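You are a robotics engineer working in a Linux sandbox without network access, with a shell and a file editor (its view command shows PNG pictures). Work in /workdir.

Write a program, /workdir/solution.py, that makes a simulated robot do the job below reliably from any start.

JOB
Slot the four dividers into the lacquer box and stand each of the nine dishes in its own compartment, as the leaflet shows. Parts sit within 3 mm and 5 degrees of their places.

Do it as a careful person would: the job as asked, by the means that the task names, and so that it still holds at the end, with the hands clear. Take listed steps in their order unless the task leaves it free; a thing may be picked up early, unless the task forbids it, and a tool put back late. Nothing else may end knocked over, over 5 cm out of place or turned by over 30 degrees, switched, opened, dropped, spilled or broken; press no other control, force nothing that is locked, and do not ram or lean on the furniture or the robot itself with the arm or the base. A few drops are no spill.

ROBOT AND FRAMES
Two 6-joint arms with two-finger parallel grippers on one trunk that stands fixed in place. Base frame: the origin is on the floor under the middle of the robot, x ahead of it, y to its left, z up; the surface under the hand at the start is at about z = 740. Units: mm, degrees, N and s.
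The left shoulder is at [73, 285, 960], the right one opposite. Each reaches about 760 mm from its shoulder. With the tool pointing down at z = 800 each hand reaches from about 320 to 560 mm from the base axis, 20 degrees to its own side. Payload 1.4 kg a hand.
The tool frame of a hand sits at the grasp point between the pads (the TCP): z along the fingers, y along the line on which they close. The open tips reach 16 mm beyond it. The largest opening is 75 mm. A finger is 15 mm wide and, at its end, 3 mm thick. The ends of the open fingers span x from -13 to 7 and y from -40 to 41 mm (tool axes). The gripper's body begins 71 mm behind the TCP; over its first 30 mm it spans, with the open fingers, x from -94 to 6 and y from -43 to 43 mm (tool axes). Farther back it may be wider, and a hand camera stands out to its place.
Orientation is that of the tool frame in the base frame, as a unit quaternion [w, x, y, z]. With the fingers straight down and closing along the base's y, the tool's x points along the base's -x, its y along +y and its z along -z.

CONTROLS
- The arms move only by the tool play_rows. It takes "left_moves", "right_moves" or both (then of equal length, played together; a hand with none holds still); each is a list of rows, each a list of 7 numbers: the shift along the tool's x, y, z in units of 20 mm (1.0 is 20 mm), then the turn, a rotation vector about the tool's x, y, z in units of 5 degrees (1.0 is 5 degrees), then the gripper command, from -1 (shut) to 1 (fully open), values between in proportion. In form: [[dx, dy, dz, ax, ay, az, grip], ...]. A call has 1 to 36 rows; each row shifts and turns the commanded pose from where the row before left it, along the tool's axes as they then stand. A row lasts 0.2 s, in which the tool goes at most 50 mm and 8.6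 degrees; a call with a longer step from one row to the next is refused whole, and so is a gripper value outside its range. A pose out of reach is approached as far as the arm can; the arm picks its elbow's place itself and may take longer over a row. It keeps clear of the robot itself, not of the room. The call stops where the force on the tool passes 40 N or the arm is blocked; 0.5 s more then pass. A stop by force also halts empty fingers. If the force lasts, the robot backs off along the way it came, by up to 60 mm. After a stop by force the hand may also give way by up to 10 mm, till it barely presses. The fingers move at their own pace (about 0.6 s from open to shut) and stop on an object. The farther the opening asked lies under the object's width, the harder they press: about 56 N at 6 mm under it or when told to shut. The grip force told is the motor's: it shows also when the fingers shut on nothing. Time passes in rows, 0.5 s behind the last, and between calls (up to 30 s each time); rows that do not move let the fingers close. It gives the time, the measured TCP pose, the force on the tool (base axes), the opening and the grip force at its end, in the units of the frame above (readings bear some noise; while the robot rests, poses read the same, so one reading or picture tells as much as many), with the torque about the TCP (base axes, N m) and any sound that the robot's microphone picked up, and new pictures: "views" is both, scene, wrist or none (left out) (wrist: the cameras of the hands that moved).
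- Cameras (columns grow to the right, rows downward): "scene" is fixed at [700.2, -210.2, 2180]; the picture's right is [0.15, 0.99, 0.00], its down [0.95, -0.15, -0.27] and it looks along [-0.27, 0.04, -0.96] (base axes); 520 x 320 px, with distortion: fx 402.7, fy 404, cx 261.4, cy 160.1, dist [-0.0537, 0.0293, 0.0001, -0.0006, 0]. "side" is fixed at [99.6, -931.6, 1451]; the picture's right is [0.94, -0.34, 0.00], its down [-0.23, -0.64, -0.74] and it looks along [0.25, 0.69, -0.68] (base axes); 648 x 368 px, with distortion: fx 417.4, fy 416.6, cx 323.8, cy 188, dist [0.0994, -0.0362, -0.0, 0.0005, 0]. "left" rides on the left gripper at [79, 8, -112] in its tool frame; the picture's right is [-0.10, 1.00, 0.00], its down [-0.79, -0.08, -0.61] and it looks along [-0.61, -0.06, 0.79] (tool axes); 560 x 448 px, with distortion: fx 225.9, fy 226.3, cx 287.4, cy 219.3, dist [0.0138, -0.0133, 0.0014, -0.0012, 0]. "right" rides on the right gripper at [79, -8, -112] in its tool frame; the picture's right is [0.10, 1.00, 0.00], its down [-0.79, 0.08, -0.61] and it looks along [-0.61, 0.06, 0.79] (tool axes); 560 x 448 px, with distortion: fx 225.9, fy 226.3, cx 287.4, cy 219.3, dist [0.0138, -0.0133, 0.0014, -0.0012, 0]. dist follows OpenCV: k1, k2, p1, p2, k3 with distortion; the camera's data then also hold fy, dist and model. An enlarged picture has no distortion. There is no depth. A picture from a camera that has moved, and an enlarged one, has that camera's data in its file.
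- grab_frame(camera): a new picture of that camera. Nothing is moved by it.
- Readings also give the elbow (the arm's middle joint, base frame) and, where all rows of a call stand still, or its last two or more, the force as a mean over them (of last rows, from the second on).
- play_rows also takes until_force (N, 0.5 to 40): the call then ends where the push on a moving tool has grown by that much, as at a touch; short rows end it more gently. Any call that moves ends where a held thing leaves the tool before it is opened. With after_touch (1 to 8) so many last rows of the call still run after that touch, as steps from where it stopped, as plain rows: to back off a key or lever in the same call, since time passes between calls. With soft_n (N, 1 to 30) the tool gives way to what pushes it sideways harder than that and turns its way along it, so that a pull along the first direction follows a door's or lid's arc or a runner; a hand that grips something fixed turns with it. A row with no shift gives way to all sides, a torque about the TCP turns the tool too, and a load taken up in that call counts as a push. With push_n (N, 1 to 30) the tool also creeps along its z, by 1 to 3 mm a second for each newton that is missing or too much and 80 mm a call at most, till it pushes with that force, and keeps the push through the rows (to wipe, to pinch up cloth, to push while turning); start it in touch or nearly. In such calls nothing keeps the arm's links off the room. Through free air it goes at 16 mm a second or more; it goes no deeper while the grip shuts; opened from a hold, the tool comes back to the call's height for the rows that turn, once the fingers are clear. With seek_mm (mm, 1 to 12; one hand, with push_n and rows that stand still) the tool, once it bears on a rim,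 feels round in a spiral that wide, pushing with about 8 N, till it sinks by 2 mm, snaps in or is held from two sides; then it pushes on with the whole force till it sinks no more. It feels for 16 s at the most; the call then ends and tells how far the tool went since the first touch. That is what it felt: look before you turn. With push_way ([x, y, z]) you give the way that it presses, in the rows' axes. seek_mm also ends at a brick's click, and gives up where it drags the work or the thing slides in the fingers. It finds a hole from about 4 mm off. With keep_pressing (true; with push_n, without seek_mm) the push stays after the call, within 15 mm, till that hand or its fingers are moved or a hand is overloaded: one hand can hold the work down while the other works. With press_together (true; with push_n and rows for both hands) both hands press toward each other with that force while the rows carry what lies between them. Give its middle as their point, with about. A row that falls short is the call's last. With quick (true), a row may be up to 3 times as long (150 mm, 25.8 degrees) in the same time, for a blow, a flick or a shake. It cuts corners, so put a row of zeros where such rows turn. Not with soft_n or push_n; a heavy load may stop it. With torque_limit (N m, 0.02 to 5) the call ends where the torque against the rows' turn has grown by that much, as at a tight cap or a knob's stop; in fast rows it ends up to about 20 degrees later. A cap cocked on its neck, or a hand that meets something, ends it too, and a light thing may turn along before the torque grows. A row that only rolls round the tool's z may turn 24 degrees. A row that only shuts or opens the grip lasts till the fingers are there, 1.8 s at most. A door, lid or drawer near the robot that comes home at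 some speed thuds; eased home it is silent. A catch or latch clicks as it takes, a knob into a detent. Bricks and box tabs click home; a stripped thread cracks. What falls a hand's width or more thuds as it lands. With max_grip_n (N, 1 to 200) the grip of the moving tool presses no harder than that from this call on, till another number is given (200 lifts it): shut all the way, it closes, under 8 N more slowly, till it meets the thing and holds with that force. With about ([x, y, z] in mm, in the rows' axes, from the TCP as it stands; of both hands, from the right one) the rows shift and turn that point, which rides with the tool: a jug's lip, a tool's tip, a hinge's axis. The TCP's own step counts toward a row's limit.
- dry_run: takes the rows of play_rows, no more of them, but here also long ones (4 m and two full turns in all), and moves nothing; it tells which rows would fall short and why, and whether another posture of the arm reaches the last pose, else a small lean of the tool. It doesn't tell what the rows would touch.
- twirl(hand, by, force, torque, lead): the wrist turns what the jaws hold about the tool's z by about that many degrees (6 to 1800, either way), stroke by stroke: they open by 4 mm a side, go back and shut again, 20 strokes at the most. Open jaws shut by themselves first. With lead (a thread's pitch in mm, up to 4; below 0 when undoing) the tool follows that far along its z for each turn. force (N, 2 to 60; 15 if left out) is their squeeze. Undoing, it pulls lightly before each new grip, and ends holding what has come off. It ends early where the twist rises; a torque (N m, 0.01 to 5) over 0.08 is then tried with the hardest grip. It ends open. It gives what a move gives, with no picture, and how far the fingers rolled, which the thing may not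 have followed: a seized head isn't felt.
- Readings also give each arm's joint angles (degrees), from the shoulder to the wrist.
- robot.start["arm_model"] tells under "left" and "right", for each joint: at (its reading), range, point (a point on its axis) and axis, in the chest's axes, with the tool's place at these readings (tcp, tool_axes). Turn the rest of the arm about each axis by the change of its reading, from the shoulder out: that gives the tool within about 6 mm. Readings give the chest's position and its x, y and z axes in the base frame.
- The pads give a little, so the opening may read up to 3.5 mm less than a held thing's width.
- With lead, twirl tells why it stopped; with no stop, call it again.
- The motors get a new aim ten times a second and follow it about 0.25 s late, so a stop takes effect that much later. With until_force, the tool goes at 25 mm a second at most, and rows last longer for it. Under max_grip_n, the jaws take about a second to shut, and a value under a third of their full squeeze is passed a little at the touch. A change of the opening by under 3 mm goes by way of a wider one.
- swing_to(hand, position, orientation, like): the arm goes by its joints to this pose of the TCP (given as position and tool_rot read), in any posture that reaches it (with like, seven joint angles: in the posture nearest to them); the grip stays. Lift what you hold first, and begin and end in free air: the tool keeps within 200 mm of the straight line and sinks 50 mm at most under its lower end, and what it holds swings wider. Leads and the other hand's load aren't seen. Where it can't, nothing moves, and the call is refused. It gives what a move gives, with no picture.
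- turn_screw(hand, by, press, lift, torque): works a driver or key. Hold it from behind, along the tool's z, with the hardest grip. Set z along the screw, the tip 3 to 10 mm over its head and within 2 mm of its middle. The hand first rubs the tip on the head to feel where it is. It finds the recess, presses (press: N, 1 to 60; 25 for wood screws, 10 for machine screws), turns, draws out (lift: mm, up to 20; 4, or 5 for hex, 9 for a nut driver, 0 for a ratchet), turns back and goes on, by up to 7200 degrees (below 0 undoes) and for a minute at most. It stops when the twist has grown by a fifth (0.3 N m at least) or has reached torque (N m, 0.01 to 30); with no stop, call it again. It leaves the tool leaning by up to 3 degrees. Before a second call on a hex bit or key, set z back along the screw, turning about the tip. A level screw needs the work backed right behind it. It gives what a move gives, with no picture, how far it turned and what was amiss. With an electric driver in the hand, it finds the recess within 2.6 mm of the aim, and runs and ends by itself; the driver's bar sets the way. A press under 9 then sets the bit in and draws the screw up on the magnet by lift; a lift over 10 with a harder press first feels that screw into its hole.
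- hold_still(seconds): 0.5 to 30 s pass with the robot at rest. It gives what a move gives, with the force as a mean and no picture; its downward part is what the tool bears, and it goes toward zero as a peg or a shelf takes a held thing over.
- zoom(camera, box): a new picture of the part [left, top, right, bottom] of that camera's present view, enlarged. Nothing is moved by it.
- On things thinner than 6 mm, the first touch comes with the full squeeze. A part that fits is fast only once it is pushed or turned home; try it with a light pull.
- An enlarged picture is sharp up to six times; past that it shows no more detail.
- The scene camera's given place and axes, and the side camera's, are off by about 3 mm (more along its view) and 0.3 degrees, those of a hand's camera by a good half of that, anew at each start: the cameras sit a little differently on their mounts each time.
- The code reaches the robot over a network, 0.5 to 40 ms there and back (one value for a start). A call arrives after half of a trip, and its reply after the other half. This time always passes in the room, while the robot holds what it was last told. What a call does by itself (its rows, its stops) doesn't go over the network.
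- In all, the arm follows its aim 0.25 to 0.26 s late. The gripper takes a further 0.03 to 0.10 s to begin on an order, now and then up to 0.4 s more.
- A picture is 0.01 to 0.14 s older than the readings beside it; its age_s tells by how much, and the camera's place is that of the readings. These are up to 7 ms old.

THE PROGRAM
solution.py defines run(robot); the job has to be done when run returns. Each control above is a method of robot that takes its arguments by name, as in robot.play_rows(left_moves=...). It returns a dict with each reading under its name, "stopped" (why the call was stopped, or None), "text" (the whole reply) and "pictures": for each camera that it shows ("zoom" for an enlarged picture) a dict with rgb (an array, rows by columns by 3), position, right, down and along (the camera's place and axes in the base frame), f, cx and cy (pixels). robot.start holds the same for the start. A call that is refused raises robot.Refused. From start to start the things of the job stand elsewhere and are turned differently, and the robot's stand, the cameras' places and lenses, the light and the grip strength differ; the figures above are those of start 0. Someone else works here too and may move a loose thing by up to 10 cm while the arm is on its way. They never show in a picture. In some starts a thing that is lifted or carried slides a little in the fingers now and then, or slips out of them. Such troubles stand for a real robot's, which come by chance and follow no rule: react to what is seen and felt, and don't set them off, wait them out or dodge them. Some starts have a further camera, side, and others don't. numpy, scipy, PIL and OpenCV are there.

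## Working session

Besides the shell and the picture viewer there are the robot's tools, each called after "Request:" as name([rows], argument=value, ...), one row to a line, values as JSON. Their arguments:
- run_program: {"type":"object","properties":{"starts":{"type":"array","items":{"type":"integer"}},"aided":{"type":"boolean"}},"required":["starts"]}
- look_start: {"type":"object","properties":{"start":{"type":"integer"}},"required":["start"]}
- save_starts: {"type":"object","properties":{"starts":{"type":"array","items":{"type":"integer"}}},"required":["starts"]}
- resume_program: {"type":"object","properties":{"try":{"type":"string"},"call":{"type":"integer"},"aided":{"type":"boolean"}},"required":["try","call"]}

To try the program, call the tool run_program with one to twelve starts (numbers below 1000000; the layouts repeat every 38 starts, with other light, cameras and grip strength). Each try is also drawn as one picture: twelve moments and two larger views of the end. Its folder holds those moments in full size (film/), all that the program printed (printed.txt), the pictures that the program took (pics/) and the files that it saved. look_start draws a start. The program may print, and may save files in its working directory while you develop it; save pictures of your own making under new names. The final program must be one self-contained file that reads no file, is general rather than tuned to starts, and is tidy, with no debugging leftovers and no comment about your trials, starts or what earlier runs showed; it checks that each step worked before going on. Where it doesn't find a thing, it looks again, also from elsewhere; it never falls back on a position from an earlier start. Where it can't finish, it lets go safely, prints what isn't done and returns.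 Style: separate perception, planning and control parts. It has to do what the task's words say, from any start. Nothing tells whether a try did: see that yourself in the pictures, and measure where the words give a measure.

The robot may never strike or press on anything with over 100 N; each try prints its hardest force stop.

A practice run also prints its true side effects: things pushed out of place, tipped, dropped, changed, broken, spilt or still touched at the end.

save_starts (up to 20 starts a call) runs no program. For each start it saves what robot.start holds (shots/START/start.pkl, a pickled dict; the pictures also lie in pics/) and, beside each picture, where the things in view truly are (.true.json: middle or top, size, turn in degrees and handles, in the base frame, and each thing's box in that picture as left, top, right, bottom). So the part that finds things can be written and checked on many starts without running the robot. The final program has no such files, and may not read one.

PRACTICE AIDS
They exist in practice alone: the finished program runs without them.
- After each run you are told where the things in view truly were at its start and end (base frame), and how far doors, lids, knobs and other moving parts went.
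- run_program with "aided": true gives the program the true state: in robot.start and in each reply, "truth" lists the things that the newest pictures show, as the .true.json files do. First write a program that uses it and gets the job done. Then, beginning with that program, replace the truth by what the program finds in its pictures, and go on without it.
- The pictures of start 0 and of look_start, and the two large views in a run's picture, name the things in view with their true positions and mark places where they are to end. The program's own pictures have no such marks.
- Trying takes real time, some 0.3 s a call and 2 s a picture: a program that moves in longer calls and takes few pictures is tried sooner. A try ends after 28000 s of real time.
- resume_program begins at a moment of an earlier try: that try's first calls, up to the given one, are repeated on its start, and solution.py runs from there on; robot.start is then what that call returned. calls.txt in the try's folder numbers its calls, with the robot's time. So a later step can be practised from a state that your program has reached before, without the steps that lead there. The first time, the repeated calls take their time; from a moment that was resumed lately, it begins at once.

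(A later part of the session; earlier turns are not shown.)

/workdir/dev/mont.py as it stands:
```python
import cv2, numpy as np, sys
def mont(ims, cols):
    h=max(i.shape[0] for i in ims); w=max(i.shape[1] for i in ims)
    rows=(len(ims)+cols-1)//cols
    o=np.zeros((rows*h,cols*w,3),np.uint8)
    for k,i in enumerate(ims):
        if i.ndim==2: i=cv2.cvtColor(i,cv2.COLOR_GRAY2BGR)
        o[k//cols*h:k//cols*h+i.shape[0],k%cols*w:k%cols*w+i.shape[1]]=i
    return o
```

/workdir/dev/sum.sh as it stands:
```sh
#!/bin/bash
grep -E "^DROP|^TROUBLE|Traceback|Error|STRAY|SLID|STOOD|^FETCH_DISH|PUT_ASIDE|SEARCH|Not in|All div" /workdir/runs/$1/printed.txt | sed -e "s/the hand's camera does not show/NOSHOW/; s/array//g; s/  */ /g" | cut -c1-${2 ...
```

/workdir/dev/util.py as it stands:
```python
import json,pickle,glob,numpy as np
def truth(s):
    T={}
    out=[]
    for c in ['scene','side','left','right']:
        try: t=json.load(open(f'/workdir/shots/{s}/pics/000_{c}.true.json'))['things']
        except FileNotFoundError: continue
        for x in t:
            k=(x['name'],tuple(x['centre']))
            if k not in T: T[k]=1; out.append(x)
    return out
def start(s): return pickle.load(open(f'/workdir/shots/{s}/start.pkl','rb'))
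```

Request:
run_program(starts=[153,154,155,156,157,159,160,161])

```text
start 153: the program ran to its end; ended at 782 s after 429 calls; force stops 0; side effects: none; picture: runs/049_start153/film.png
truly, at the start (base frame, mm): lacquer box middle [370.0, -55.0, 755.0], turned -91.0 degrees; plain divider middle [397.0, 266.0, 755.0], turned 0.0 degrees; black divider middle [398.0, 316.0, 755.0], turned 0.0 degrees; plain divider middle [397.0, 166.0, 755.0], turned 0.0 degrees; black divider middle [397.0, 216.0, 755.0], turned 0.0 degrees; black bean dish middle [415.0, -407.0, 764.0], turned -90.0 degrees; egg roll dish middle [230.0, -235.0, 762.0], turned 172.0 degrees; kelp roll dish middle [457.0, -228.0, 764.0], turned 99.0 degrees; fish cake dish middle [563.0, -546.0, 760.0], turned 111.0 degrees; prawn dish middle [555.0, -117.0, 760.0], turned -99.0 degrees; chestnut dish middle [545.0, -296.0, 764.0], turned -169.0 degrees; lotus root dish middle [323.0, -346.0, 764.0], turned 138.0 degrees; salmon roe dish middle [712.0, -446.0, 760.0], turned 60.0 degrees; carrot dish middle [436.0, -330.0, 764.0], turned -45.0 degrees; serving tray middle [415.0, -325.0, 746.0], turned -90.0 degrees; divider tray middle [397.0, 241.0, 746.0], turned -90.0 degrees
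truly, at the end (base frame, mm): lacquer box middle [370.0, -55.0, 755.0], turned -91.0 degrees; plain divider middle [409.0, -56.0, 758.0], turned -91.0 degrees; black divider middle [369.0, -95.0, 758.0], turned -1.0 degrees; plain divider middle [330.0, -55.0, 758.0], turned -91.0 degrees; black divider middle [370.0, -16.0, 758.0], turned -1.0 degrees; black bean dish middle [450.0, 22.0, 767.0], turned -41.0 degrees; egg roll dish middle [450.0, -56.0, 767.0], turned -176.0 degrees; kelp roll dish middle [448.0, -135.0, 767.0], turned -170.0 degrees; fish cake dish middle [371.0, 23.0, 767.0], turned -178.0 degrees; prawn dish middle [370.0, -55.0, 767.0], turned -60.0 degrees; chestnut dish middle [368.0, -136.0, 767.0], turned -136.0 degrees; lotus root dish middle [293.0, 26.0, 767.0], turned -171.0 degrees; salmon roe dish middle [292.0, -54.0, 767.0], turned 120.0 degrees; carrot dish middle [289.0, -134.0, 767.0], turned 5.0 degrees; divider tray middle [397.0, 242.0, 746.0], turned -90.0 degrees

start 154: the program ran to its end; ended at 822 s after 446 calls; force stops 0; side effects: none; picture: runs/049_start154/film.png
truly, at the start (base frame, mm): lacquer box middle [490.0, 6.0, 755.0], turned -5.0 degrees; plain divider middle [465.0, 310.0, 755.0], turned 0.0 degrees; black divider middle [465.0, 360.0, 755.0], turned 0.0 degrees; plain divider middle [465.0, 210.0, 755.0], turned 0.0 degrees; black divider middle [465.0, 260.0, 755.0], turned 0.0 degrees; black bean dish middle [465.0, -357.0, 764.0], turned -90.0 degrees; egg roll dish middle [459.0, -482.0, 760.0], turned 154.0 degrees; kelp roll dish middle [626.0, -489.0, 760.0], turned 87.0 degrees; fish cake dish middle [564.0, -281.0, 764.0], turned 65.0 degrees; prawn dish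 middle [344.0, -209.0, 764.0], turned 100.0 degrees; chestnut dish middle [730.0, -267.0, 760.0], turned -130.0 degrees; lotus root dish middle [686.0, -372.0, 760.0], turned 40.0 degrees; salmon roe dish middle [455.0, -178.0, 764.0], turned -27.0 degrees; carrot dish middle [539.0, -178.0, 764.0], turned 86.0 degrees; serving tray middle [465.0, -275.0, 746.0], turned -90.0 degrees; divider tray middle [465.0, 285.0, 746.0], turned -90.0 degrees
truly, at the end (base frame, mm): lacquer box middle [490.0, 6.0, 755.0], turned -5.0 degrees; plain divider middle [529.0, 3.0, 758.0], turned -95.0 degrees; black divider middle [493.0, 45.0, 758.0], turned -5.0 degrees; plain divider middle [451.0, 10.0, 758.0], turned -95.0 degrees; black divider middle [486.0, -33.0, 758.0], turned -5.0 degrees; black bean dish middle [576.0, 77.0, 767.0], turned -41.0 degrees; egg roll dish middle [571.0, -1.0, 767.0], turned -136.0 degrees; kelp roll dish middle [562.0, -80.0, 767.0], turned 159.0 degrees; fish cake dish middle [498.0, 85.0, 767.0], turned 105.0 degrees; prawn dish middle [490.0, 6.0, 767.0], turned 160.0 degrees; chestnut dish middle [483.0, -73.0, 767.0], turned -101.0 degrees; lotus root dish middle [420.0, 93.0, 767.0], turned 90.0 degrees; salmon roe dish middle [412.0, 13.0, 767.0], turned 14.0 degrees; carrot dish middle [404.0, -66.0, 767.0], turned 127.0 degrees; divider tray middle [465.0, 285.0, 746.0], turned -90.0 degrees

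start 155: the program ran to its end; ended at 756 s after 405 calls; force stops 0; side effects: none; picture: runs/049_start155/film.png
truly, at the start (base frame, mm): lacquer box middle [415.0, 1.0, 755.0], turned -87.0 degrees; plain divider middle [465.0, 310.0, 755.0], turned 0.0 degrees; black divider middle [465.0, 360.0, 755.0], turned 0.0 degrees; plain divider middle [465.0, 210.0, 755.0], turned 0.0 degrees; black divider middle [465.0, 260.0, 755.0], turned 0.0 degrees; black bean dish middle [563.0, -436.0, 760.0], turned 100.0 degrees; egg roll dish middle [732.0, -266.0, 760.0], turned -129.0 degrees; kelp roll dish middle [348.0, -274.0, 764.0], turned -16.0 degrees; fish cake dish middle [553.0, -290.0, 764.0], turned -40.0 degrees; prawn dish middle [348.0, -192.0, 764.0], turned 58.0 degrees; chestnut dish middle [476.0, -448.0, 760.0], turned 53.0 degrees; lotus root dish middle [463.0, -248.0, 764.0], turned -166.0 degrees; salmon roe dish middle [595.0, -40.0, 760.0], turned 117.0 degrees; carrot dish middle [363.0, -480.0, 760.0], turned 106.0 degrees; serving tray middle [448.0, -274.0, 746.0], turned -90.0 degrees; divider tray middle [465.0, 285.0, 746.0], turned -90.0 degrees
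truly, at the end (base frame, mm): lacquer box middle [415.0, 1.0, 755.0], turned -87.0 degrees; plain divider middle [454.0, 4.0, 758.0], turned -87.0 degrees; black divider middle [417.0, -38.0, 758.0], turned 3.0 degrees; plain divider middle [375.0, -1.0, 758.0], turned -87.0 degrees; black divider middle [412.0, 41.0, 758.0], turned 3.0 degrees; black bean dish middle [489.0, 86.0, 767.0], turned 160.0 degrees; egg roll dish middle [494.0, 7.0, 767.0], turned -100.0 degrees; kelp roll dish middle [498.0, -74.0, 767.0], turned 36.0 degrees; fish cake dish middle [411.0, 80.0, 767.0], turned 9.0 degrees; prawn dish middle [416.0, 2.0, 767.0], turned 87.0 degrees; chestnut dish middle [420.0, -79.0, 767.0], turned 124.0 degrees; lotus root dish middle [331.0, 75.0, 767.0], turned -126.0 degrees; salmon roe dish middle [336.0, -3.0, 767.0], turned 138.0 degrees; carrot dish middle [341.0, -83.0, 767.0], turned -173.0 degrees; divider tray middle [465.0, 285.0, 746.0], turned -90.0 degrees

start 156: the program ran to its end; ended at 821 s after 468 calls; force stops 0; side effects: none; picture: runs/049_start156/film.png
truly, at the start (base frame, mm): lacquer box middle [315.0, -43.0, 755.0], turned -95.0 degrees; plain divider middle [365.0, 260.0, 755.0], turned 0.0 degrees; black divider middle [365.0, 310.0, 755.0], turned 0.0 degrees; plain divider middle [365.0, 160.0, 755.0], turned 0.0 degrees; black divider middle [365.0, 210.0, 755.0], turned 0.0 degrees; black bean dish middle [365.0, -407.0, 764.0], turned -90.0 degrees; egg roll dish middle [483.0, -358.0, 764.0], turned 23.0 degrees; kelp roll dish middle [229.0, -547.0, 760.0], turned 80.0 degrees; fish cake dish middle [354.0, -339.0, 764.0], turned 6.0 degrees; prawn dish middle [265.0,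 -243.0, 764.0], turned 58.0 degrees; chestnut dish middle [544.0, -541.0, 760.0], turned 93.0 degrees; lotus root dish middle [265.0, -407.0, 764.0], turned 132.0 degrees; salmon roe dish middle [399.0, -239.0, 764.0], turned 35.0 degrees; carrot dish middle [432.0, -545.0, 760.0], turned -23.0 degrees; serving tray middle [365.0, -325.0, 746.0], turned -90.0 degrees; divider tray middle [365.0, 235.0, 746.0], turned -90.0 degrees
truly, at the end (base frame, mm): lacquer box middle [315.0, -43.0, 755.0], turned -95.0 degrees; plain divider middle [355.0, -46.0, 758.0], turned -95.0 degrees; black divider middle [311.0, -82.0, 758.0], turned -5.0 degrees; plain divider middle [276.0, -39.0, 758.0], turned -95.0 degrees; black divider middle [319.0, -3.0, 758.0], turned -5.0 degrees; black bean dish middle [402.0, 30.0, 767.0], turned -95.0 degrees; egg roll dish middle [395.0, -51.0, 767.0], turned 92.0 degrees; kelp roll dish middle [387.0, -129.0, 767.0], turned -161.0 degrees; fish cake dish middle [322.0, 35.0, 767.0], turned 113.0 degrees; prawn dish middle [315.0, -43.0, 767.0], turned 47.0 degrees; chestnut dish middle [309.0, -122.0, 767.0], turned 163.0 degrees; lotus root dish middle [244.0, 42.0, 767.0], turned -98.0 degrees; salmon roe dish middle [236.0, -36.0, 767.0], turned 174.0 degrees; carrot dish middle [229.0, -114.0, 767.0], turned -13.0 degrees; divider tray middle [365.0, 235.0, 746.0], turned -90.0 degrees; serving tray middle [365.0, -325.0, 746.0], turned -90.0 degrees

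start 157: the program ran to its end; ended at 686 s after 371 calls; force stops 0; side effects: none; picture: runs/049_start157/film.png
truly, at the start (base frame, mm): lacquer box middle [388.0, -90.0, 755.0], turned -88.0 degrees; plain divider middle [405.0, 219.0, 755.0], turned 3.0 degrees; black divider middle [402.0, 269.0, 755.0], turned 3.0 degrees; plain divider middle [411.0, 119.0, 755.0], turned 3.0 degrees; black divider middle [408.0, 169.0, 755.0], turned 3.0 degrees; black bean dish middle [414.0, -574.0, 760.0], turned 74.0 degrees; egg roll dish middle [494.0, -367.0, 764.0], turned -148.0 degrees; kelp roll dish middle [315.0, -375.0, 764.0], turned -16.0 degrees; fish cake dish middle [515.0, -457.0, 764.0], turned 21.0 degrees; prawn dish middle [379.0, -290.0, 764.0], turned 0.0 degrees; chestnut dish middle [578.0, -567.0, 760.0], turned 74.0 degrees; lotus root dish middle [315.0, -457.0, 764.0], turned 132.0 degrees; salmon roe dish middle [405.0, -450.0, 764.0], turned 145.0 degrees; carrot dish middle [660.0, -463.0, 760.0], turned 20.0 degrees; serving tray middle [415.0, -375.0, 746.0], turned -90.0 degrees; divider tray middle [407.0, 194.0, 746.0], turned -87.0 degrees
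truly, at the end (base frame, mm): lacquer box middle [388.0, -90.0, 755.0], turned -88.0 degrees; plain divider middle [427.0, -89.0, 758.0], turned -88.0 degrees; black divider middle [386.0, -51.0, 758.0], turned 2.0 degrees; plain divider middle [348.0, -92.0, 758.0], turned -88.0 degrees; black divider middle [389.0, -130.0, 758.0], turned 2.0 degrees; black bean dish middle [463.0, -10.0, 767.0], turned 174.0 degrees; egg roll dish middle [467.0, -88.0, 767.0], turned -88.0 degrees; kelp roll dish middle [469.0, -167.0, 767.0], turned 24.0 degrees; fish cake dish middle [385.0, -13.0, 767.0], turned 101.0 degrees; prawn dish middle [387.0, -91.0, 767.0], turned 59.0 degrees; chestnut dish middle [390.0, -170.0, 767.0], turned 152.0 degrees; lotus root dish middle [306.0, -16.0, 767.0], turned -147.0 degrees; salmon roe dish middle [309.0, -95.0, 767.0], turned -133.0 degrees; carrot dish middle [312.0, -174.0, 767.0], turned -1.0 degrees; divider tray middle [407.0, 194.0, 746.0], turned -87.0 degrees

start 159: the program ran to its end; ended at 723 s after 398 calls; force stops 0; side effects: none; picture: runs/049_start159/film.png
truly, at the start (base frame, mm): lacquer box middle [416.0, 3.0, 755.0], turned -88.0 degrees; plain divider middle [454.0, 321.0, 755.0], turned 0.0 degrees; black divider middle [454.0, 371.0, 755.0], turned 0.0 degrees; plain divider middle [455.0, 221.0, 755.0], turned 0.0 degrees; black divider middle [454.0, 271.0, 755.0], turned 0.0 degrees; black bean dish middle [452.0, -322.0, 764.0], turned 3.0 degrees; egg roll dish middle [787.0, -362.0, 760.0], turned -42.0 degrees; kelp roll dish middle [391.0, -210.0, 764.0], turned 16.0 degrees; fish cake dish middle [551.0, -350.0, 764.0], turned 88.0 degrees; prawn dish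 middle [593.0, -108.0, 760.0], turned -22.0 degrees; chestnut dish middle [565.0, -275.0, 764.0], turned 95.0 degrees; lotus root dish middle [374.0, -306.0, 764.0], turned -126.0 degrees; salmon roe dish middle [460.0, -473.0, 760.0], turned 70.0 degrees; carrot dish middle [329.0, -463.0, 760.0], turned 112.0 degrees; serving tray middle [465.0, -275.0, 746.0], turned -90.0 degrees; divider tray middle [454.0, 296.0, 746.0], turned -90.0 degrees
truly, at the end (base frame, mm): lacquer box middle [416.0, 3.0, 755.0], turned -88.0 degrees; plain divider middle [456.0, 4.0, 758.0], turned -88.0 degrees; black divider middle [414.0, 42.0, 758.0], turned 2.0 degrees; plain divider middle [377.0, 2.0, 758.0], turned -88.0 degrees; black divider middle [417.0, -37.0, 758.0], turned 2.0 degrees; black bean dish middle [493.0, 84.0, 767.0], turned 57.0 degrees; egg roll dish middle [496.0, 5.0, 767.0], turned 38.0 degrees; kelp roll dish middle [498.0, -75.0, 767.0], turned 47.0 degrees; fish cake dish middle [415.0, 81.0, 767.0], turned 138.0 degrees; prawn dish middle [417.0, 3.0, 767.0], turned 7.0 degrees; chestnut dish middle [418.0, -77.0, 767.0], turned 151.0 degrees; lotus root dish middle [335.0, 79.0, 767.0], turned -75.0 degrees; salmon roe dish middle [339.0, 0.0, 767.0], turned 149.0 degrees; carrot dish middle [341.0, -80.0, 767.0], turned -169.0 degrees; divider tray middle [454.0, 296.0, 746.0], turned -90.0 degrees

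start 160: the program ran to its end; ended at 801 s after 442 calls; force stops 0; side effects: none; picture: runs/049_start160/film.png
truly, at the start (base frame, mm): lacquer box middle [424.0, -6.0, 755.0], turned -90.0 degrees; plain divider middle [453.0, 314.0, 755.0], turned -4.0 degrees; black divider middle [456.0, 364.0, 755.0], turned -4.0 degrees; plain divider middle [446.0, 214.0, 755.0], turned -4.0 degrees; black divider middle [449.0, 264.0, 755.0], turned -4.0 degrees; black bean dish middle [419.0, -364.0, 764.0], turned -180.0 degrees; egg roll dish middle [501.0, -181.0, 764.0], turned -84.0 degrees; kelp roll dish middle [365.0, -275.0, 764.0], turned -16.0 degrees; fish cake dish middle [654.0, -435.0, 760.0], turned 8.0 degrees; prawn dish middle [365.0, -193.0, 764.0], turned 58.0 degrees; chestnut dish middle [553.0, -323.0, 764.0], turned 95.0 degrees; lotus root dish middle [456.0, -487.0, 760.0], turned -90.0 degrees; salmon roe dish middle [476.0, -258.0, 764.0], turned -34.0 degrees; carrot dish middle [280.0, -355.0, 762.0], turned -150.0 degrees; divider tray middle [451.0, 289.0, 746.0], turned -94.0 degrees; serving tray middle [465.0, -275.0, 746.0], turned -90.0 degrees
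truly, at the end (base frame, mm): lacquer box middle [424.0, -6.0, 755.0], turned -90.0 degrees; plain divider middle [464.0, -6.0, 758.0], turned -90.0 degrees; black divider middle [424.0, 34.0, 758.0], turned 0.0 degrees; plain divider middle [385.0, -6.0, 758.0], turned -90.0 degrees; black divider middle [424.0, -45.0, 758.0], turned 0.0 degrees; black bean dish middle [502.0, 75.0, 767.0], turned -113.0 degrees; egg roll dish middle [503.0, -5.0, 767.0], turned -64.0 degrees; kelp roll dish middle [503.0, -85.0, 767.0], turned 25.0 degrees; fish cake dish middle [424.0, 72.0, 767.0], turned 68.0 degrees; prawn dish middle [423.0, -6.0, 767.0], turned 86.0 degrees; chestnut dish middle [424.0, -85.0, 767.0], turned -125.0 degrees; lotus root dish middle [346.0, 73.0, 767.0], turned -20.0 degrees; salmon roe dish middle [346.0, -4.0, 767.0], turned 9.0 degrees; carrot dish middle [346.0, -84.0, 767.0], turned -59.0 degrees; divider tray middle [451.0, 289.0, 746.0], turned -94.0 degrees

start 161: the program ran to its end; ended at 960 s after 530 calls; force stops 0; side effects: none; picture: runs/049_start161/film.png
truly, at the start (base frame, mm): lacquer box middle [420.0, -95.0, 755.0], turned -90.0 degrees; plain divider middle [468.0, 215.0, 755.0], turned -3.0 degrees; black divider middle [471.0, 264.0, 755.0], turned -3.0 degrees; plain divider middle [463.0, 115.0, 755.0], turned -3.0 degrees; black divider middle [466.0, 165.0, 755.0], turned -3.0 degrees; black bean dish middle [384.0, -456.0, 764.0], turned -151.0 degrees; egg roll dish middle [554.0, -432.0, 764.0], turned -46.0 degrees; kelp roll dish middle [755.0, -364.0, 760.0], turned 178.0 degrees; fish cake dish middle [432.0, -586.0, 760.0], turned 39.0 degrees; prawn dish middle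 [339.0, -366.0, 764.0], turned -129.0 degrees; chestnut dish middle [445.0, -378.0, 764.0], turned 74.0 degrees; lotus root dish middle [572.0, -551.0, 760.0], turned 117.0 degrees; salmon roe dish middle [340.0, -286.0, 764.0], turned -106.0 degrees; carrot dish middle [602.0, -203.0, 760.0], turned 9.0 degrees; divider tray middle [467.0, 190.0, 746.0], turned -93.0 degrees; serving tray middle [465.0, -375.0, 746.0], turned -90.0 degrees
truly, at the end (base frame, mm): lacquer box middle [420.0, -95.0, 755.0], turned -90.0 degrees; plain divider middle [459.0, -95.0, 758.0], turned -90.0 degrees; black divider middle [420.0, -134.0, 758.0], turned 0.0 degrees; plain divider middle [381.0, -95.0, 758.0], turned -90.0 degrees; black divider middle [420.0, -55.0, 758.0], turned 0.0 degrees; black bean dish middle [500.0, -16.0, 767.0], turned -82.0 degrees; egg roll dish middle [498.0, -96.0, 767.0], turned 14.0 degrees; kelp roll dish middle [499.0, -173.0, 767.0], turned -60.0 degrees; fish cake dish middle [420.0, -16.0, 767.0], turned 129.0 degrees; prawn dish middle [421.0, -95.0, 767.0], turned -48.0 degrees; chestnut dish middle [419.0, -174.0, 767.0], turned 55.0 degrees; lotus root dish middle [340.0, -17.0, 767.0], turned -164.0 degrees; salmon roe dish middle [341.0, -95.0, 767.0], turned -55.0 degrees; carrot dish middle [341.0, -174.0, 767.0], turned 40.0 degrees; divider tray middle [467.0, 190.0, 746.0], turned -93.0 degrees
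```

```bash
cd /workdir; ls runs/049_start153 | head; cat dev/ov.sh; for r in runs/049_*; do echo "$r: $(grep -a -c Setback $r/printed.txt) | $(grep -a 'Setback' $r/printed.txt | cut -c1-110 | tr '\n' ';') | $(tail -1 $r/printed.txt | cut -c1-100)"; done
```

```text
calls.txt
film
film.png
log.pkl
pics
printed.txt
saves.pkl
solution.py
cd /workdir/dev; python3 ov.py $1 | sed 's/PLAI[0-9]* + PLAI[0-9]* + BLAC[0-9]* + BLAC[0-9]* +/++++/; s/All dividers and dishes are in their places/OK/' | sed -E 's/[A-Z]{3,4} ?[0-9]+ =([01]\.[0-9]) /. /g' | cut -c1-${2:-520}
runs/049_start153: 1 | Setback: the right arm was stopped: stopped in row 10 (right hand): the held thing left the tool; the commande; |                                                                                                     
runs/049_start154: 0 |  |                                                                                                     
runs/049_start155: 0 |  |                                                                                                     
runs/049_start156: 2 | Setback: the right arm was stopped: stopped in row 9 (right hand): the held thing left the tool; the commanded;Setback: the right arm was stopped: stopped in row 13 (right hand): the held thing left the tool; the commande; |                                                                                                     
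runs/049_start157: 0 |  |                                                                                                     
runs/049_start159: 0 |  |                                                                                                     
runs/049_start160: 1 | Setback: the hand's camera does not show the black bean dish where it was; |                                                                                                     
runs/049_start161: 5 | Setback: the right arm was stopped: stopped in row 10 (right hand): the held thing left the tool; the commande;Setback: the right arm has no clear way;Setback: the kelp roll dish has turned in the fingers;Setback: the right arm was stopped: stopped in row 31 (right hand): the held thing left the tool; the commande;Setback: the hand's camera does not show the kelp roll dish where it was; |                                                                                                     
```

```bash
cd /workdir; bash dev/ov.sh 049 130 2>&1 | cut -c1-220 | head -60
```

```text
049_start153 ++++ . EGG207 =2.2 EGG224 <c231 right row 10 SLIP [451. -53. 838.] 21.1> . . . . . . . . OK.
049_start154 ++++ BLAC187 =3.0 . . KELP261 =2.5 . . . CHES340 =224.9 . . . . OK.
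049_start155 ++++ BLAC202 =4.2 . . . . . . . . . OK.
049_start156 PLAI62 - + PLAI101 + BLAC131 + BLAC160 + BLAC188 =3.8 BLAC212 <c219 right row 9 SLIP [407. 34. 834.] 20.1> . . . FISH
049_start157 ++++ . . . . . . . . . OK.
049_start159 ++++ EGG172 =413.7 . . . . . . . . . OK.
049_start160 ++++ BLAC182 <c186 nosee black bean dish> BLAC211 =5.0 . EGG254 =2.9 . . . . . . . CARR410 =2.0 OK.
049_start161 ++++ . . KELP217 KELP220 <c227 right row 10 SLIP [ 756. -368. 839.] 15.4> KELP253 <c268 right arm has no clear way> <
```

```bash
cd /workdir; bash dev/ov.sh 049 900 2>&1 | grep -E '156|161'; dev/sum.sh 049_start161 170 | sed -n 1,200p | awk 'NR>10' | head -80
```

```text
049_start156 PLAI62 - + PLAI101 + BLAC131 + BLAC160 + BLAC188 =3.8 BLAC212 <c219 right row 9 SLIP [407. 34. 834.] 20.1> . . . FISH307 <c317 right row 13 SLIP [ 360. -339. 827.] 20.6> . . . . . . OK.
049_start161 ++++ . . KELP217 KELP220 <c227 right row 10 SLIP [ 756. -368. 839.] 15.4> KELP253 <c268 right arm has no clear way> <c285 kelp roll dish has turned in fingers> <c300 right row 31 SLIP [ 508. -194. 839.] 26.4> KELP325 <c342 nosee kelp roll dish> KELP368 =2.7 . . . . . . . OK.
TROUBLE c268 the right arm has no clear way [ 752. -318. 823.] 49.6
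TROUBLE c285 the kelp roll dish has turned in the fingers [ 503. -176. 837.] 48.1
TROUBLE c300 the right arm was stopped: stopped in row 31 (right hand): the held thing left the tool; the command [ 508. -194. 839.] 26.4
SEARCH_DISH kelp roll c312
 STRAY #81 kelp roll [ 492. -168. 772.7] (([ 491.56, -166.81, 768.66]), 178, ([-0.02, 0.02, -1. ])) None None
FETCH_DISH kelp roll c325
TROUBLE c342 NOSHOW the kelp roll dish where it was [ 517. -328. 846.] 60.9
SEARCH_DISH kelp roll c356
 STRAY #87 kelp roll [ 525. -333. 772.7] (([ 524.48, -332.18, 767.81]), 90, ([ 0.89, -0.46, 0. ])) None None
FETCH_DISH kelp roll c368
 STOOD kelp roll [ 1.57 -2.19 0.03] 0.1 
FETCH_DISH kelp roll c393
 STOOD kelp roll [-0.01 0.93 0.08] 0.2 
FETCH_DISH fish cake c410
 STOOD fish cake [ 0.26 -0.05 0.06] 0.2 
FETCH_DISH prawn c429
 STOOD prawn [0.68 0.13 0.05] 0.2 
FETCH_DISH chestnut c447
 STOOD chestnut [-1.35 -0.51 0.02] 0.1 
FETCH_DISH lotus root c464
 STOOD lotus root [-0.78 -1.51 0.06] 0.1 
FETCH_DISH salmon roe c483
 STOOD salmon roe [-0.43 -0.24 0.03] 0.1 
FETCH_DISH carrot c500
 STOOD carrot [ 0.2 -0.55 -0.01] 0.0 
All dividers and dishes are in their places.
```

View /workdir/runs/049_start161/film.png

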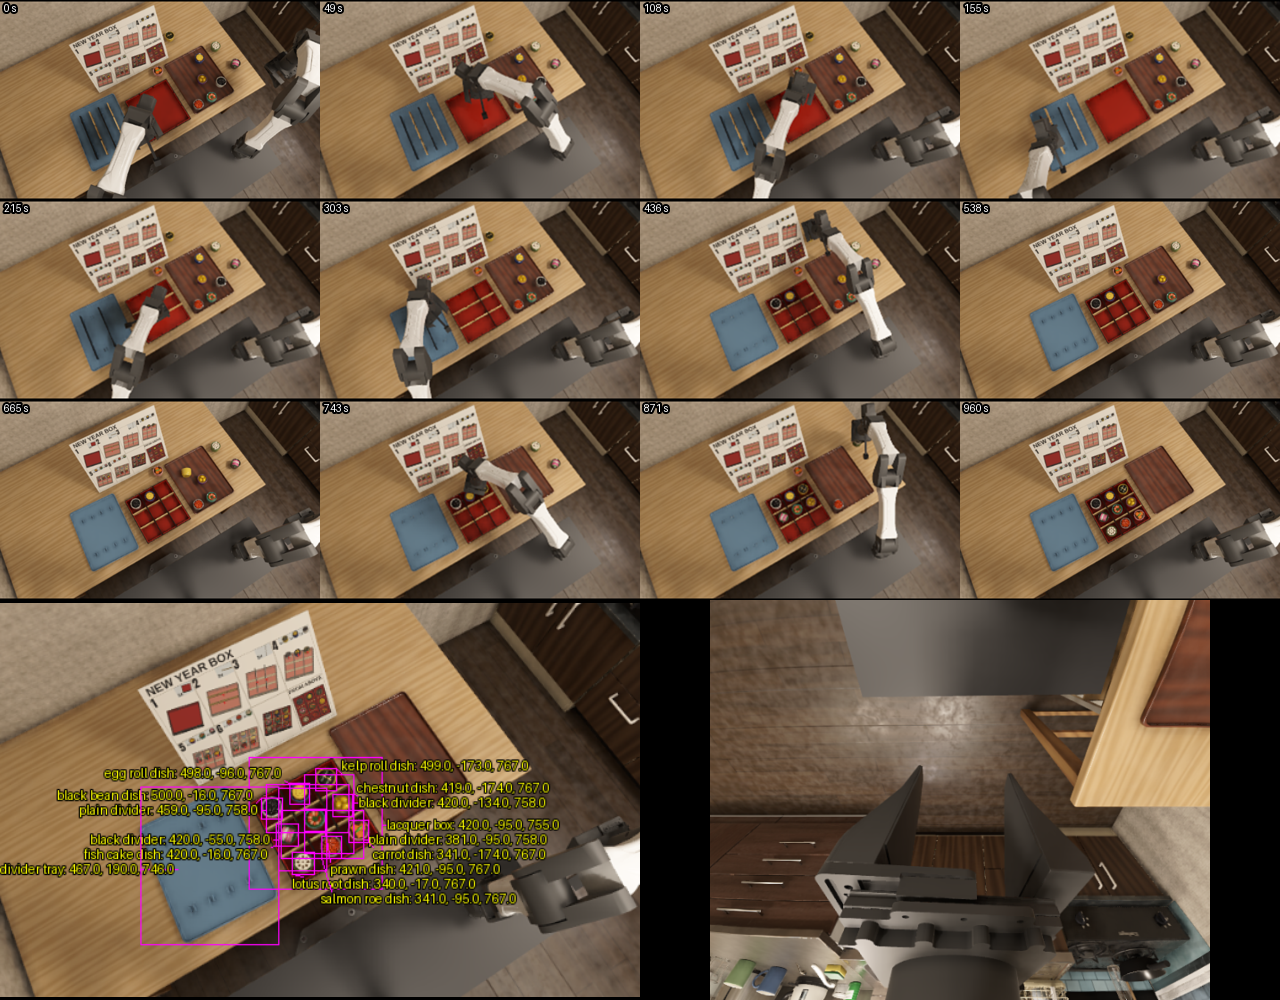

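```bash
cd /workdir; grep -a -n -E "FETCH_DISH|TROUBLE|SEARCH" runs/049_start161/printed.txt | head -20; awk 'NR>=1' runs/049_start161/printed.txt | sed -n '/FETCH_DISH kelp roll c217/,/SEARCH_DISH kelp roll c312/p' | cut -c1-220
```

```text
198:FETCH_DISH black bean c179
222:FETCH_DISH egg roll c199
247:FETCH_DISH kelp roll c217
251:FETCH_DISH kelp roll c220
258:TROUBLE c227 the right arm was stopped: stopped in row 10 (right hand): the held thing left the tool; the command [ 756. -368.  839.] 15.4
261:SEARCH_DISH kelp roll c241
266:FETCH_DISH kelp roll c253
289:TROUBLE c268 the right arm has no clear way [ 752. -318.  823.] 49.6
293:TROUBLE c285 the kelp roll dish has turned in the fingers [ 503. -176.  837.] 48.1
298:TROUBLE c300 the right arm was stopped: stopped in row 31 (right hand): the held thing left the tool; the command [ 508. -194.  839.] 26.4
301:SEARCH_DISH kelp roll c312
306:FETCH_DISH kelp roll c325
330:TROUBLE c342 the hand's camera does not show the kelp roll dish where it was [ 517. -328.  846.] 60.9
333:SEARCH_DISH kelp roll c356
338:FETCH_DISH kelp roll c368
393:FETCH_DISH kelp roll c393
416:FETCH_DISH fish cake c410
441:FETCH_DISH prawn c429
465:FETCH_DISH chestnut c447
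488:FETCH_DISH lotus root c464
FETCH_DISH kelp roll c217
   #69 c220 dish 0.98/162 [ 1.9  -3.04  2.03 -0.45  0.98 -0.01]
 PLAN spin 0 right lean 56 cost 51.1 firm 0 yaw 0 at [ 0.05  0.   32.96] via None
 PLAN spin 0 right lean 56 cost 28.1 firm 0 yaw 0 at [ 0.05  0.   32.96] via [ 680. -388.  742.]
FETCH_DISH kelp roll c220
   #70 c222 dish 0.93/160 [ 0.02 -0.46  1.96 -0.17  0.28  0.  ]
      step [-0.    2.23  0.22 -2.2  -0.21  0.09] miss [-0.93  0.22 -2.23 -0.11  0.46 -0.14] F [-4.  0.  0.]
      step [-0.01  3.23 -0.05 -3.42  0.   -0.  ] miss [ 0.21 -0.01  0.92 -0.14  0.22 -0.16] F [ 4. -0. -1.]
   #71 c225 dish 0.97/122 [ 0.23  0.58 -1.03  0.24  0.4  -0.01]
   grip 0 -> 50.2
   !! 227 {} stopped in row 10 (right hand): the held thing left the tool; the commanded pose is now the measured one
TROUBLE c227 the right arm was stopped: stopped in row 10 (right hand): the held thing left the tool; the command [ 756. -368.  839.] 15.4
Setback: the right arm was stopped: stopped in row 10 (right hand): the held thing left the tool; the commanded pose is now the measured one
SURVEY #72 c241 box [424.12 -97.71] 0.2 bars 0 + 4 dishes 8 placed 2 leaflet True |egg [-1.  -1.3] |blac[ 0.6 -0.6]
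SEARCH_DISH kelp roll c241
EXAMINE kelp roll c251
 STRAY #74 kelp roll [ 747.  -339.   772.7] (array([ 755.61, -324.34,  767.69]), 90, array([-0.,  1.,  0.])) None None
 PLAN None
 PLAN None
FETCH_DISH kelp roll c253
   #75 c256 dish 0.65/159 [-1.36  6.64 -2.   -0.08  0.77  2.28]
   #75 c256 dish 0.67/160 [-2.19  3.93 -0.2   0.12  1.83 -0.86]
   #75 c256 dish 0.57/159 [-2.35  2.13 -0.53  0.21  2.15 -1.  ]
   #75 c256 dish 0.57/160 [-3.1   4.06  0.06  0.03 -1.9  -1.74]
   #75 c256 dish 0.64/160 [-0.58  3.61  0.35  0.12  1.41  0.82]
   #75 c256 dish 0.65/159 [-1.89  2.18 -0.43 -0.13  0.23  0.73]
   #75 c256 dish 0.54/160 [-2.59  2.73 -0.55  0.08  1.17 -3.7 ]
   #75 c256 dish 0.60/159 [-2.66  2.84 -0.6  -0.28 -0.33 -0.42]
   #75 c256 dish 0.56/160 [-1.68  2.89  0.16  0.7   2.59 -0.88]
      step [ 0.48  2.01 -0.49 -4.2  -0.89 -0.69] miss [-0.24 10.47  7.79  2.14 -0.69 -0.29] F [4. 0. 0.]
      step [ 0.05  0.17 -0.51  0.5   0.01 -0.  ] miss [-0.89 10.87  7.48  1.99 -0.62 -0.27] F [-6.  1.  1.]
      step [-0.15  0.31 -0.28  0.31  0.1  -0.  ] miss [ 0.62  8.68  6.29  1.66 -0.62 -0.39] F [-1. -0.  0.]
      step [ 0.09  0.3  -0.31 -0.11  0.19  0.29] miss [-1.01  8.44  5.21  1.79 -0.36 -0.03] F [-4.  0.  0.]
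      step [ 0.05 -0.02 -0.01  1.49 -0.71  0.32] miss [ 0.09  2.01  4.73  0.29 -0.93  0.21] F [-0.  0.  0.]
      step [-0.31  5.44 -3.77 -1.57  1.38 -0.01] miss [ 0.22  4.94  1.48  0.28  0.21 -0.01] F [ 1. -1.  0.]
      step [-0.08  0.16 -0.36  0.04  0.13  0.41] miss [0.87 5.74 1.22 0.44 0.27 0.37] F [ 4. -1. -1.]
      step [ 0.19  0.    0.02  0.11 -0.3   0.29] miss [-0.56  4.8   0.9   0.29  0.12  0.77] F [-4.  1.  1.]
      step [ 0.03 -0.06 -0.39  1.01 -0.31 -0.1 ] miss [-0.05  4.56  1.47 -0.29 -0.13  0.65] F [-4.  1.  0.]
      step [ 0.03  0.05 -0.22  0.01  0.02 -0.  ] miss [-0.34  5.8   1.46 -0.13 -0.1   0.68] F [ 4. -0.  0.]
   grip 0 -> 49.6
      step [-0.25 -6.08  2.22  3.61  0.32 -0.51] miss [-1.29 -1.08  0.93  0.04 -0.07 -0.03] F [-2.  0. -2.]
DELIVER_DISH kelp roll c268
TROUBLE c268 the right arm has no clear way [ 752. -318.  823.] 49.6
Setback: the right arm has no clear way
SURVEY #76 c282 box [424.12 -97.71] 0.2 bars 0 + 4 dishes 8 placed 2 leaflet True |egg [-1.  -1.3] |blac[ 0.7 -0.6]
DELIVER_DISH kelp roll c282
TROUBLE c285 the kelp roll dish has turned in the fingers [ 503. -176.  837.] 48.1
Setback: the kelp roll dish has turned in the fingers
SURVEY #78 c299 box [424.12 -97.71] 0.2 bars 0 + 4 dishes 8 placed 2 leaflet True |egg [-1.  -1.3] |blac[ 0.7 -0.6]
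DELIVER_DISH kelp roll c299
   !! 300 {} stopped in row 31 (right hand): the held thing left the tool; the commanded pose is now the measured one
TROUBLE c300 the right arm was stopped: stopped in row 31 (right hand): the held thing left the tool; the command [ 508. -194.  839.] 26.4
Setback: the right arm was stopped: stopped in row 31 (right hand): the held thing left the tool; the commanded pose is now the measured one
SURVEY #79 c312 box [424.1  -97.72] 0.2 bars 0 + 4 dishes 8 placed 2 leaflet True |egg [-1.  -1.2] |blac[ 0.7 -0.5]
SEARCH_DISH kelp roll c312
```

```bash
cd /workdir; cat dev/trace.py; cat dev/show.py; cat dev/lib.py | head -60
```

```text
import pickle, sys, traceback
wrap=lambda a,p=360.:(a+p/2)%p-p/2
np.set_printoptions(precision=2,suppress=True,linewidth=200)
LOG=[]; STATE={'truth':[],'calls':0}
def packed(v):
    r,d,a,p=v.pose[:3].T
    return dict(png=cv2.imencode('.jpg',v.rgb.clip(0,255).astype(np.uint8)[...,::-1],[cv2.IMWRITE_JPEG_QUALITY,98,cv2.IMWRITE_JPEG_SAMPLING_FACTOR,cv2.IMWRITE_JPEG_SAMPLING_FACTOR_444])[1],position=p,right=r,down=d,along=a,f=v.focal[0],fy=v.focal[1],cx=v.centre[0],cy=v.centre[1],dist=v.distortion)
class Spy:
    def __init__(s,r): s.r=r; s.start=r.start; s.Refused=r.Refused
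    def __getattr__(s,n):
        def f(**k):
            STATE['calls']+=1
            r=getattr(s.r,n)(**k)
            if n in('grab_frame','zoom'): STATE['truth']=r.get('truth',[])
            odd={a:b for a,b in r.items() if 'sound' in a or 'hear' in a or 'micro' in a}
            if odd or r.get('stopped'): print('   !!',STATE['calls'],odd,r.get('stopped'))
            return r
        return f
def wrapm(cls,name,before=None,after=None):
    g=getattr(cls,name,None)
    if g is None: return
    def f(self,*a,**k):
        if before: before(self,*a,**k)
        r=g(self,*a,**k)
        if after: after(self,r,*a,**k)
        return r
    setattr(cls,name,f)
def _view(self,v,*a,**k):
    J=STATE['job']; A=self if isinstance(self,Arm) else J.arm; v.index=len(LOG)
    LOG.append(dict(view=packed(v),wrist=isinstance(self,Arm),side=A.side,tool=A.tool,joints=A.joints,width=A.width,truth=STATE['truth'],held=J.load and J.load.pose,fits=[],call=STATE['calls'],filled=list(J.layout.filled),dishes=dict(J.layout.dishes),box=J.layout.box,racked=list(J.layout.racked),leaflet=J.layout.leaflet,errors={s:m.errors for s,m in J.models.items()}))
wrapm(Arm,'look',after=_view); wrapm(Arm,'look_closer',after=_view); wrapm(Job,'table_view',after=_view); wrapm(Job,'box_view',after=_view)
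_fit=fit_shape
def fit_shape(view,outline,guess,doubt,pivot=None,hidden=None):
    f=_fit(view,outline,guess,doubt,pivot,hidden); n=getattr(outline,'func',outline).__name__; kw=getattr(outline,'keywords',{})
    if hasattr(view,'index'):
        e=LOG[view.index]; e['fits'].append(dict(name=n,kw=pickle.loads(pickle.dumps(kw)),guess=guess,doubt=doubt,pivot=pivot,pose=f.pose,share=f.share,hidden=cv2.imencode('.png',view.hidden if hidden is None else hidden)[1] if e['wrist'] else None))
        P=guess if pivot is None else pivot
        if e['wrist']: print('   #%d c%d %s %.2f/%d'%(view.index,e['call'],n[:-8],f.share,f.count),twist(np.eye(4),inv(P)@f.pose@inv(guess)@P))
    return f
_stray=fit_stray_dish
def fit_stray_dish(view,name,point,floor):
    i=view.index; del view.index; r=_stray(view,name,point,floor); view.index=i
    T={t['name']:t for t in STATE['truth']}.get(name+' dish',{})
    print(' STRAY #%d'%i,name,point,None if r is None else (apply(r,20*Z),round(tilt_of(r)),r[:3,2]),T.get('centre'),T.get('tilt'))
    if r is not None: LOG[i]['fits'].append(dict(name='dish_outline',kw={},pose=r,share=1))
    return r
def _st0(self,*a,**k): STATE['q']=self.joints
def _st1(self,r,goal,focus=np.eye(4),*a,**k): print('      step',self.joints-STATE['q'],'miss',self.miss(goal,focus),'F',self.force.round())
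wrapm(Arm,'step',_st0,_st1)
wrapm(Arm,'grip',after=lambda s,r,o,*a,**k:print('   grip',o,'->',s.width))
wrapm(Job,'calibrate',after=lambda s,r:[print('CAL',m.side,len(m.sightings),m.errors) for m in s.models.values()])
wrapm(Arm,'feel_along',_st0,lambda s,r,goals,focus,*a:_st1(s,r,goals[-1],focus))
def _mv(m): return m and 'spin %d '%tilt_of(m.pick.spin)+'%s lean %d cost %.1f firm %d yaw %d at %s via %s'%(m.side,round(np.degrees(np.arcsin(m.grasp.tool[0,2]))),m.cost,m.grasp.firm,yaw_of(m.pick.spin),apply(m.grasp.tool,8*Z),None if m.stopover is None else m.stopover[:3,3])
def wrapf(name,after):
    g=globals()[name]
    def f(*a,**k):
        r=g(*a,**k); after(r,*a,**k); return r
    globals()[name]=f
wrapf('plan_bar',lambda r,*a:print(' PLAN',_mv(r))); wrapf('plan_dish',lambda r,*a:print(' PLAN',_mv(r))); wrapf('plan_rake',lambda r,*a:print(' PLAN rake',_mv(r),r and (r.stroke[[0,-1],:3,3].ravel(),round(yaw_of(r.stroke[0])),round(tilt_of(r.stroke[0])))))
wrapm(Job,'put_aside',before=lambda s,**k:print('PUT_ASIDE'))
for _n in ('rake_dish','fetch_bar','fetch_dish','deliver_bar','deliver_dish','inspect_bar','search_dish','search_bar','examine'):
    wrapm(Job,_n,before=lambda s,k,*a,_n=_n:print(_n.upper(),k,'c%d'%STATE['calls']))
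wrapm(Job,'insert_bar',after=lambda s,r,*a:print(' INSERTED',r))
def _off(L,n): o=inv(L.box@CELLS[n])@L.dishes[n]; return '%s %s %.1f'%(n,o[:3,3],tilt_of(o))
def _true(n):
    T={t['name']:t for t in STATE['truth']}
    if n+' dish' not in T or 'lacquer box' not in T: return ''
    b=T['lacquer box']; return 'true %s'%(apply(inv(level_pose(b['centre'],wrap(b['yaw'],90))@CELLS[n]),T[n+' dish']['centre'])[:2])
wrapm(Job,'deliver_dish',after=lambda s,r,n:print(' STOOD',_off(s.layout,n),_true(n)))
wrapm(Job,'survey',after=lambda s,r:print('SURVEY #%d c%d box'%(len(LOG)-1,STATE['calls']),s.layout.box[:2,3],'%.1f'%yaw_of(s.layout.box),'bars',len(s.layout.racked),'+',len(s.layout.filled),'dishes',len(s.layout.dishes),'placed',len(s.layout.placed),'leaflet',s.layout.leaflet is not None,*['|'+n[:4]+str((inv(s.layout.box@CELLS[n])@d)[:2,3].round(1)) for n,d in s.layout.dishes.items() if s.layout.in_box(d[:3,3])]))
def _save(s,*a):
    import copy
    STATE.setdefault('saves',{})[STATE['calls']]=copy.deepcopy(dict(layout=vars(s.layout),side=s.arm.side,arms={k:dict({a:b for a,b in vars(A).items() if a not in('robot','model')},model=vars(A.model)) for k,A in s.arms.items()}))
wrapm(Job,'rake_dish',before=_save); wrapm(Job,'fetch_bar',before=_save); wrapm(Job,'fetch_dish',before=_save)
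wrapm(Job,'__init__',before=lambda s,*a:STATE.update(job=s))
wrapm(Trouble,'__init__',before=lambda s,*a:print('TROUBLE c%d'%STATE['calls'],a[0][:100],STATE['job'].arm.tool[:3,3].round(),STATE['job'].arm.width))
_run=run
def run(robot):
    try: _run(Spy(robot))
    except Exception: traceback.print_exc(file=sys.stdout)
    pickle.dump(LOG,open('log.pkl','wb'))
    pickle.dump(STATE.get('saves'),open('saves.pkl','wb'))
    print(' '*3000)
_fhd=find_held_dish
def find_held_dish(view,tool,held):
    i=view.index; del view.index; r=_fhd(view,tool,held); view.index=i
    if r is not held: print(' SLID #%d'%i,apply(r,DISH_MIDDLE)-apply(held,DISH_MIDDLE),turn_of(r@inv(held)))
    return r
# show.py run idx,idx,... [scale] [x0,y0,x1,y1] [nomarks]
from lib import *
L=runlog(sys.argv[1]); sc=float(sys.argv[3]) if len(sys.argv)>3 else 1
b=[int(int(x)*sc) for x in (sys.argv[4] if len(sys.argv)>4 else '0,0,560,330').split(',')]
ims=[]
for i in map(int,sys.argv[2].split(',')):
    im=np.ascontiguousarray(shown(L[i],sc,len(sys.argv)<6)[b[1]:b[3],b[0]:b[2]]); cv2.putText(im,str(i),(3,15),0,.5,(255,255,255)); ims.append(im)
cv2.imwrite('/workdir/dev/a.png',mont(ims,max(1,min(len(ims),1700//ims[0].shape[1]))))
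import glob,sys,pickle,json,time
sys.path.insert(0,'/workdir/dev')
from mont import mont
import util
for _f in sorted(glob.glob('/workdir/src/p*.py')): exec(compile(open(_f).read(),_f,'exec'))
np.set_printoptions(precision=2,suppress=True,linewidth=180)
def rpose(r,s):
    q=r[s+'_tool_rot']; return pose(r[s+'_position'],Rotation.from_quat(list(q[1:])+[q[0]]).as_matrix())
def draw(view,sets,mask=None,scale=1):
    im=np.ascontiguousarray(view.rgb[...,::-1].astype(np.uint8))
    if mask is not None: im[cv2.morphologyEx(mask,cv2.MORPH_GRADIENT,np.ones((2,2)))>0]=(255,0,255)
    im=cv2.resize(im,None,fx=scale,fy=scale,interpolation=cv2.INTER_CUBIC)
    for (fn,T),col in zip(sets,[(0,255,0),(255,255,0),(0,255,255),(255,0,0)]*9):
        p=view.project(apply(T,fn(apply(inv(T),view.pose[:3,3]))[:,0])); p=p[view.shows(p)]
        for u in (p+.5)*scale-.5: cv2.circle(im,tuple(np.round(u*8).astype(int)),4,col,-1,cv2.LINE_AA,3)
    return im
def load(f):
    d=json.load(open(f[:-4]+'.json')); d['rgb']=cv2.imread(f)[...,::-1]; return d
def truths(run):
    L=pickle.load(open(run+'/log.pkl','rb')); return L
def surveys():
    import os
    for r in sorted(glob.glob('/workdir/runs/010_*')+glob.glob('/workdir/runs/008_*')):
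        s=int(r.split('start')[1]); f=f'/workdir/dev/cache/mosaic{s}.pkl'
        if not os.path.exists(f):
            L=pickle.load(open(r+'/log.pkl','rb')); v=stitched(View(L['scene']),[View(t) for t in L['tiles']],3)
            os.makedirs('/workdir/dev/cache',exist_ok=True); pickle.dump(packed(v),open(f,'wb'))
        yield s,View(pickle.load(open(f,'rb'))),util.truth(s)
def packed(v):
    r,d,a,p=v.pose[:3].T
    return dict(rgb=v.rgb.clip(0,255).astype(np.uint8),position=p,right=r,down=d,along=a,f=v.focal[0],fy=v.focal[1],cx=v.centre[0],cy=v.centre[1],dist=v.distortion)
def runlog(run):
    r=glob.glob(f'/workdir/runs/{run}')[0]; return pickle.load(open(r+'/log.pkl','rb'))
def unpack(e):
    d=dict(e['view']); d['rgb']=cv2.imdecode(d['png'],1)[...,::-1]; v=View(d)
    if e['wrist']: v.hidden=v.covered([PLATE_HULL,*gripper_solids(e['tool'],e['width']+1)],2)
    return v
def shown(e,scale=1,marks=True):
    v=unpack(e); im=draw(v,[(partial(globals()[f['name']],**f['kw']),f['pose']) for f in e['fits'][-(3 if e['wrist'] else 40):] if f['name'] in globals() and marks],None,scale); return im
wrap=lambda a,p=360.:(a+p/2)%p-p/2
```

```bash
cd /workdir/dev; python3 show.py 049_start161 71,74,75,77 1.4 80,40,500,330
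```

```text
(no output)
```

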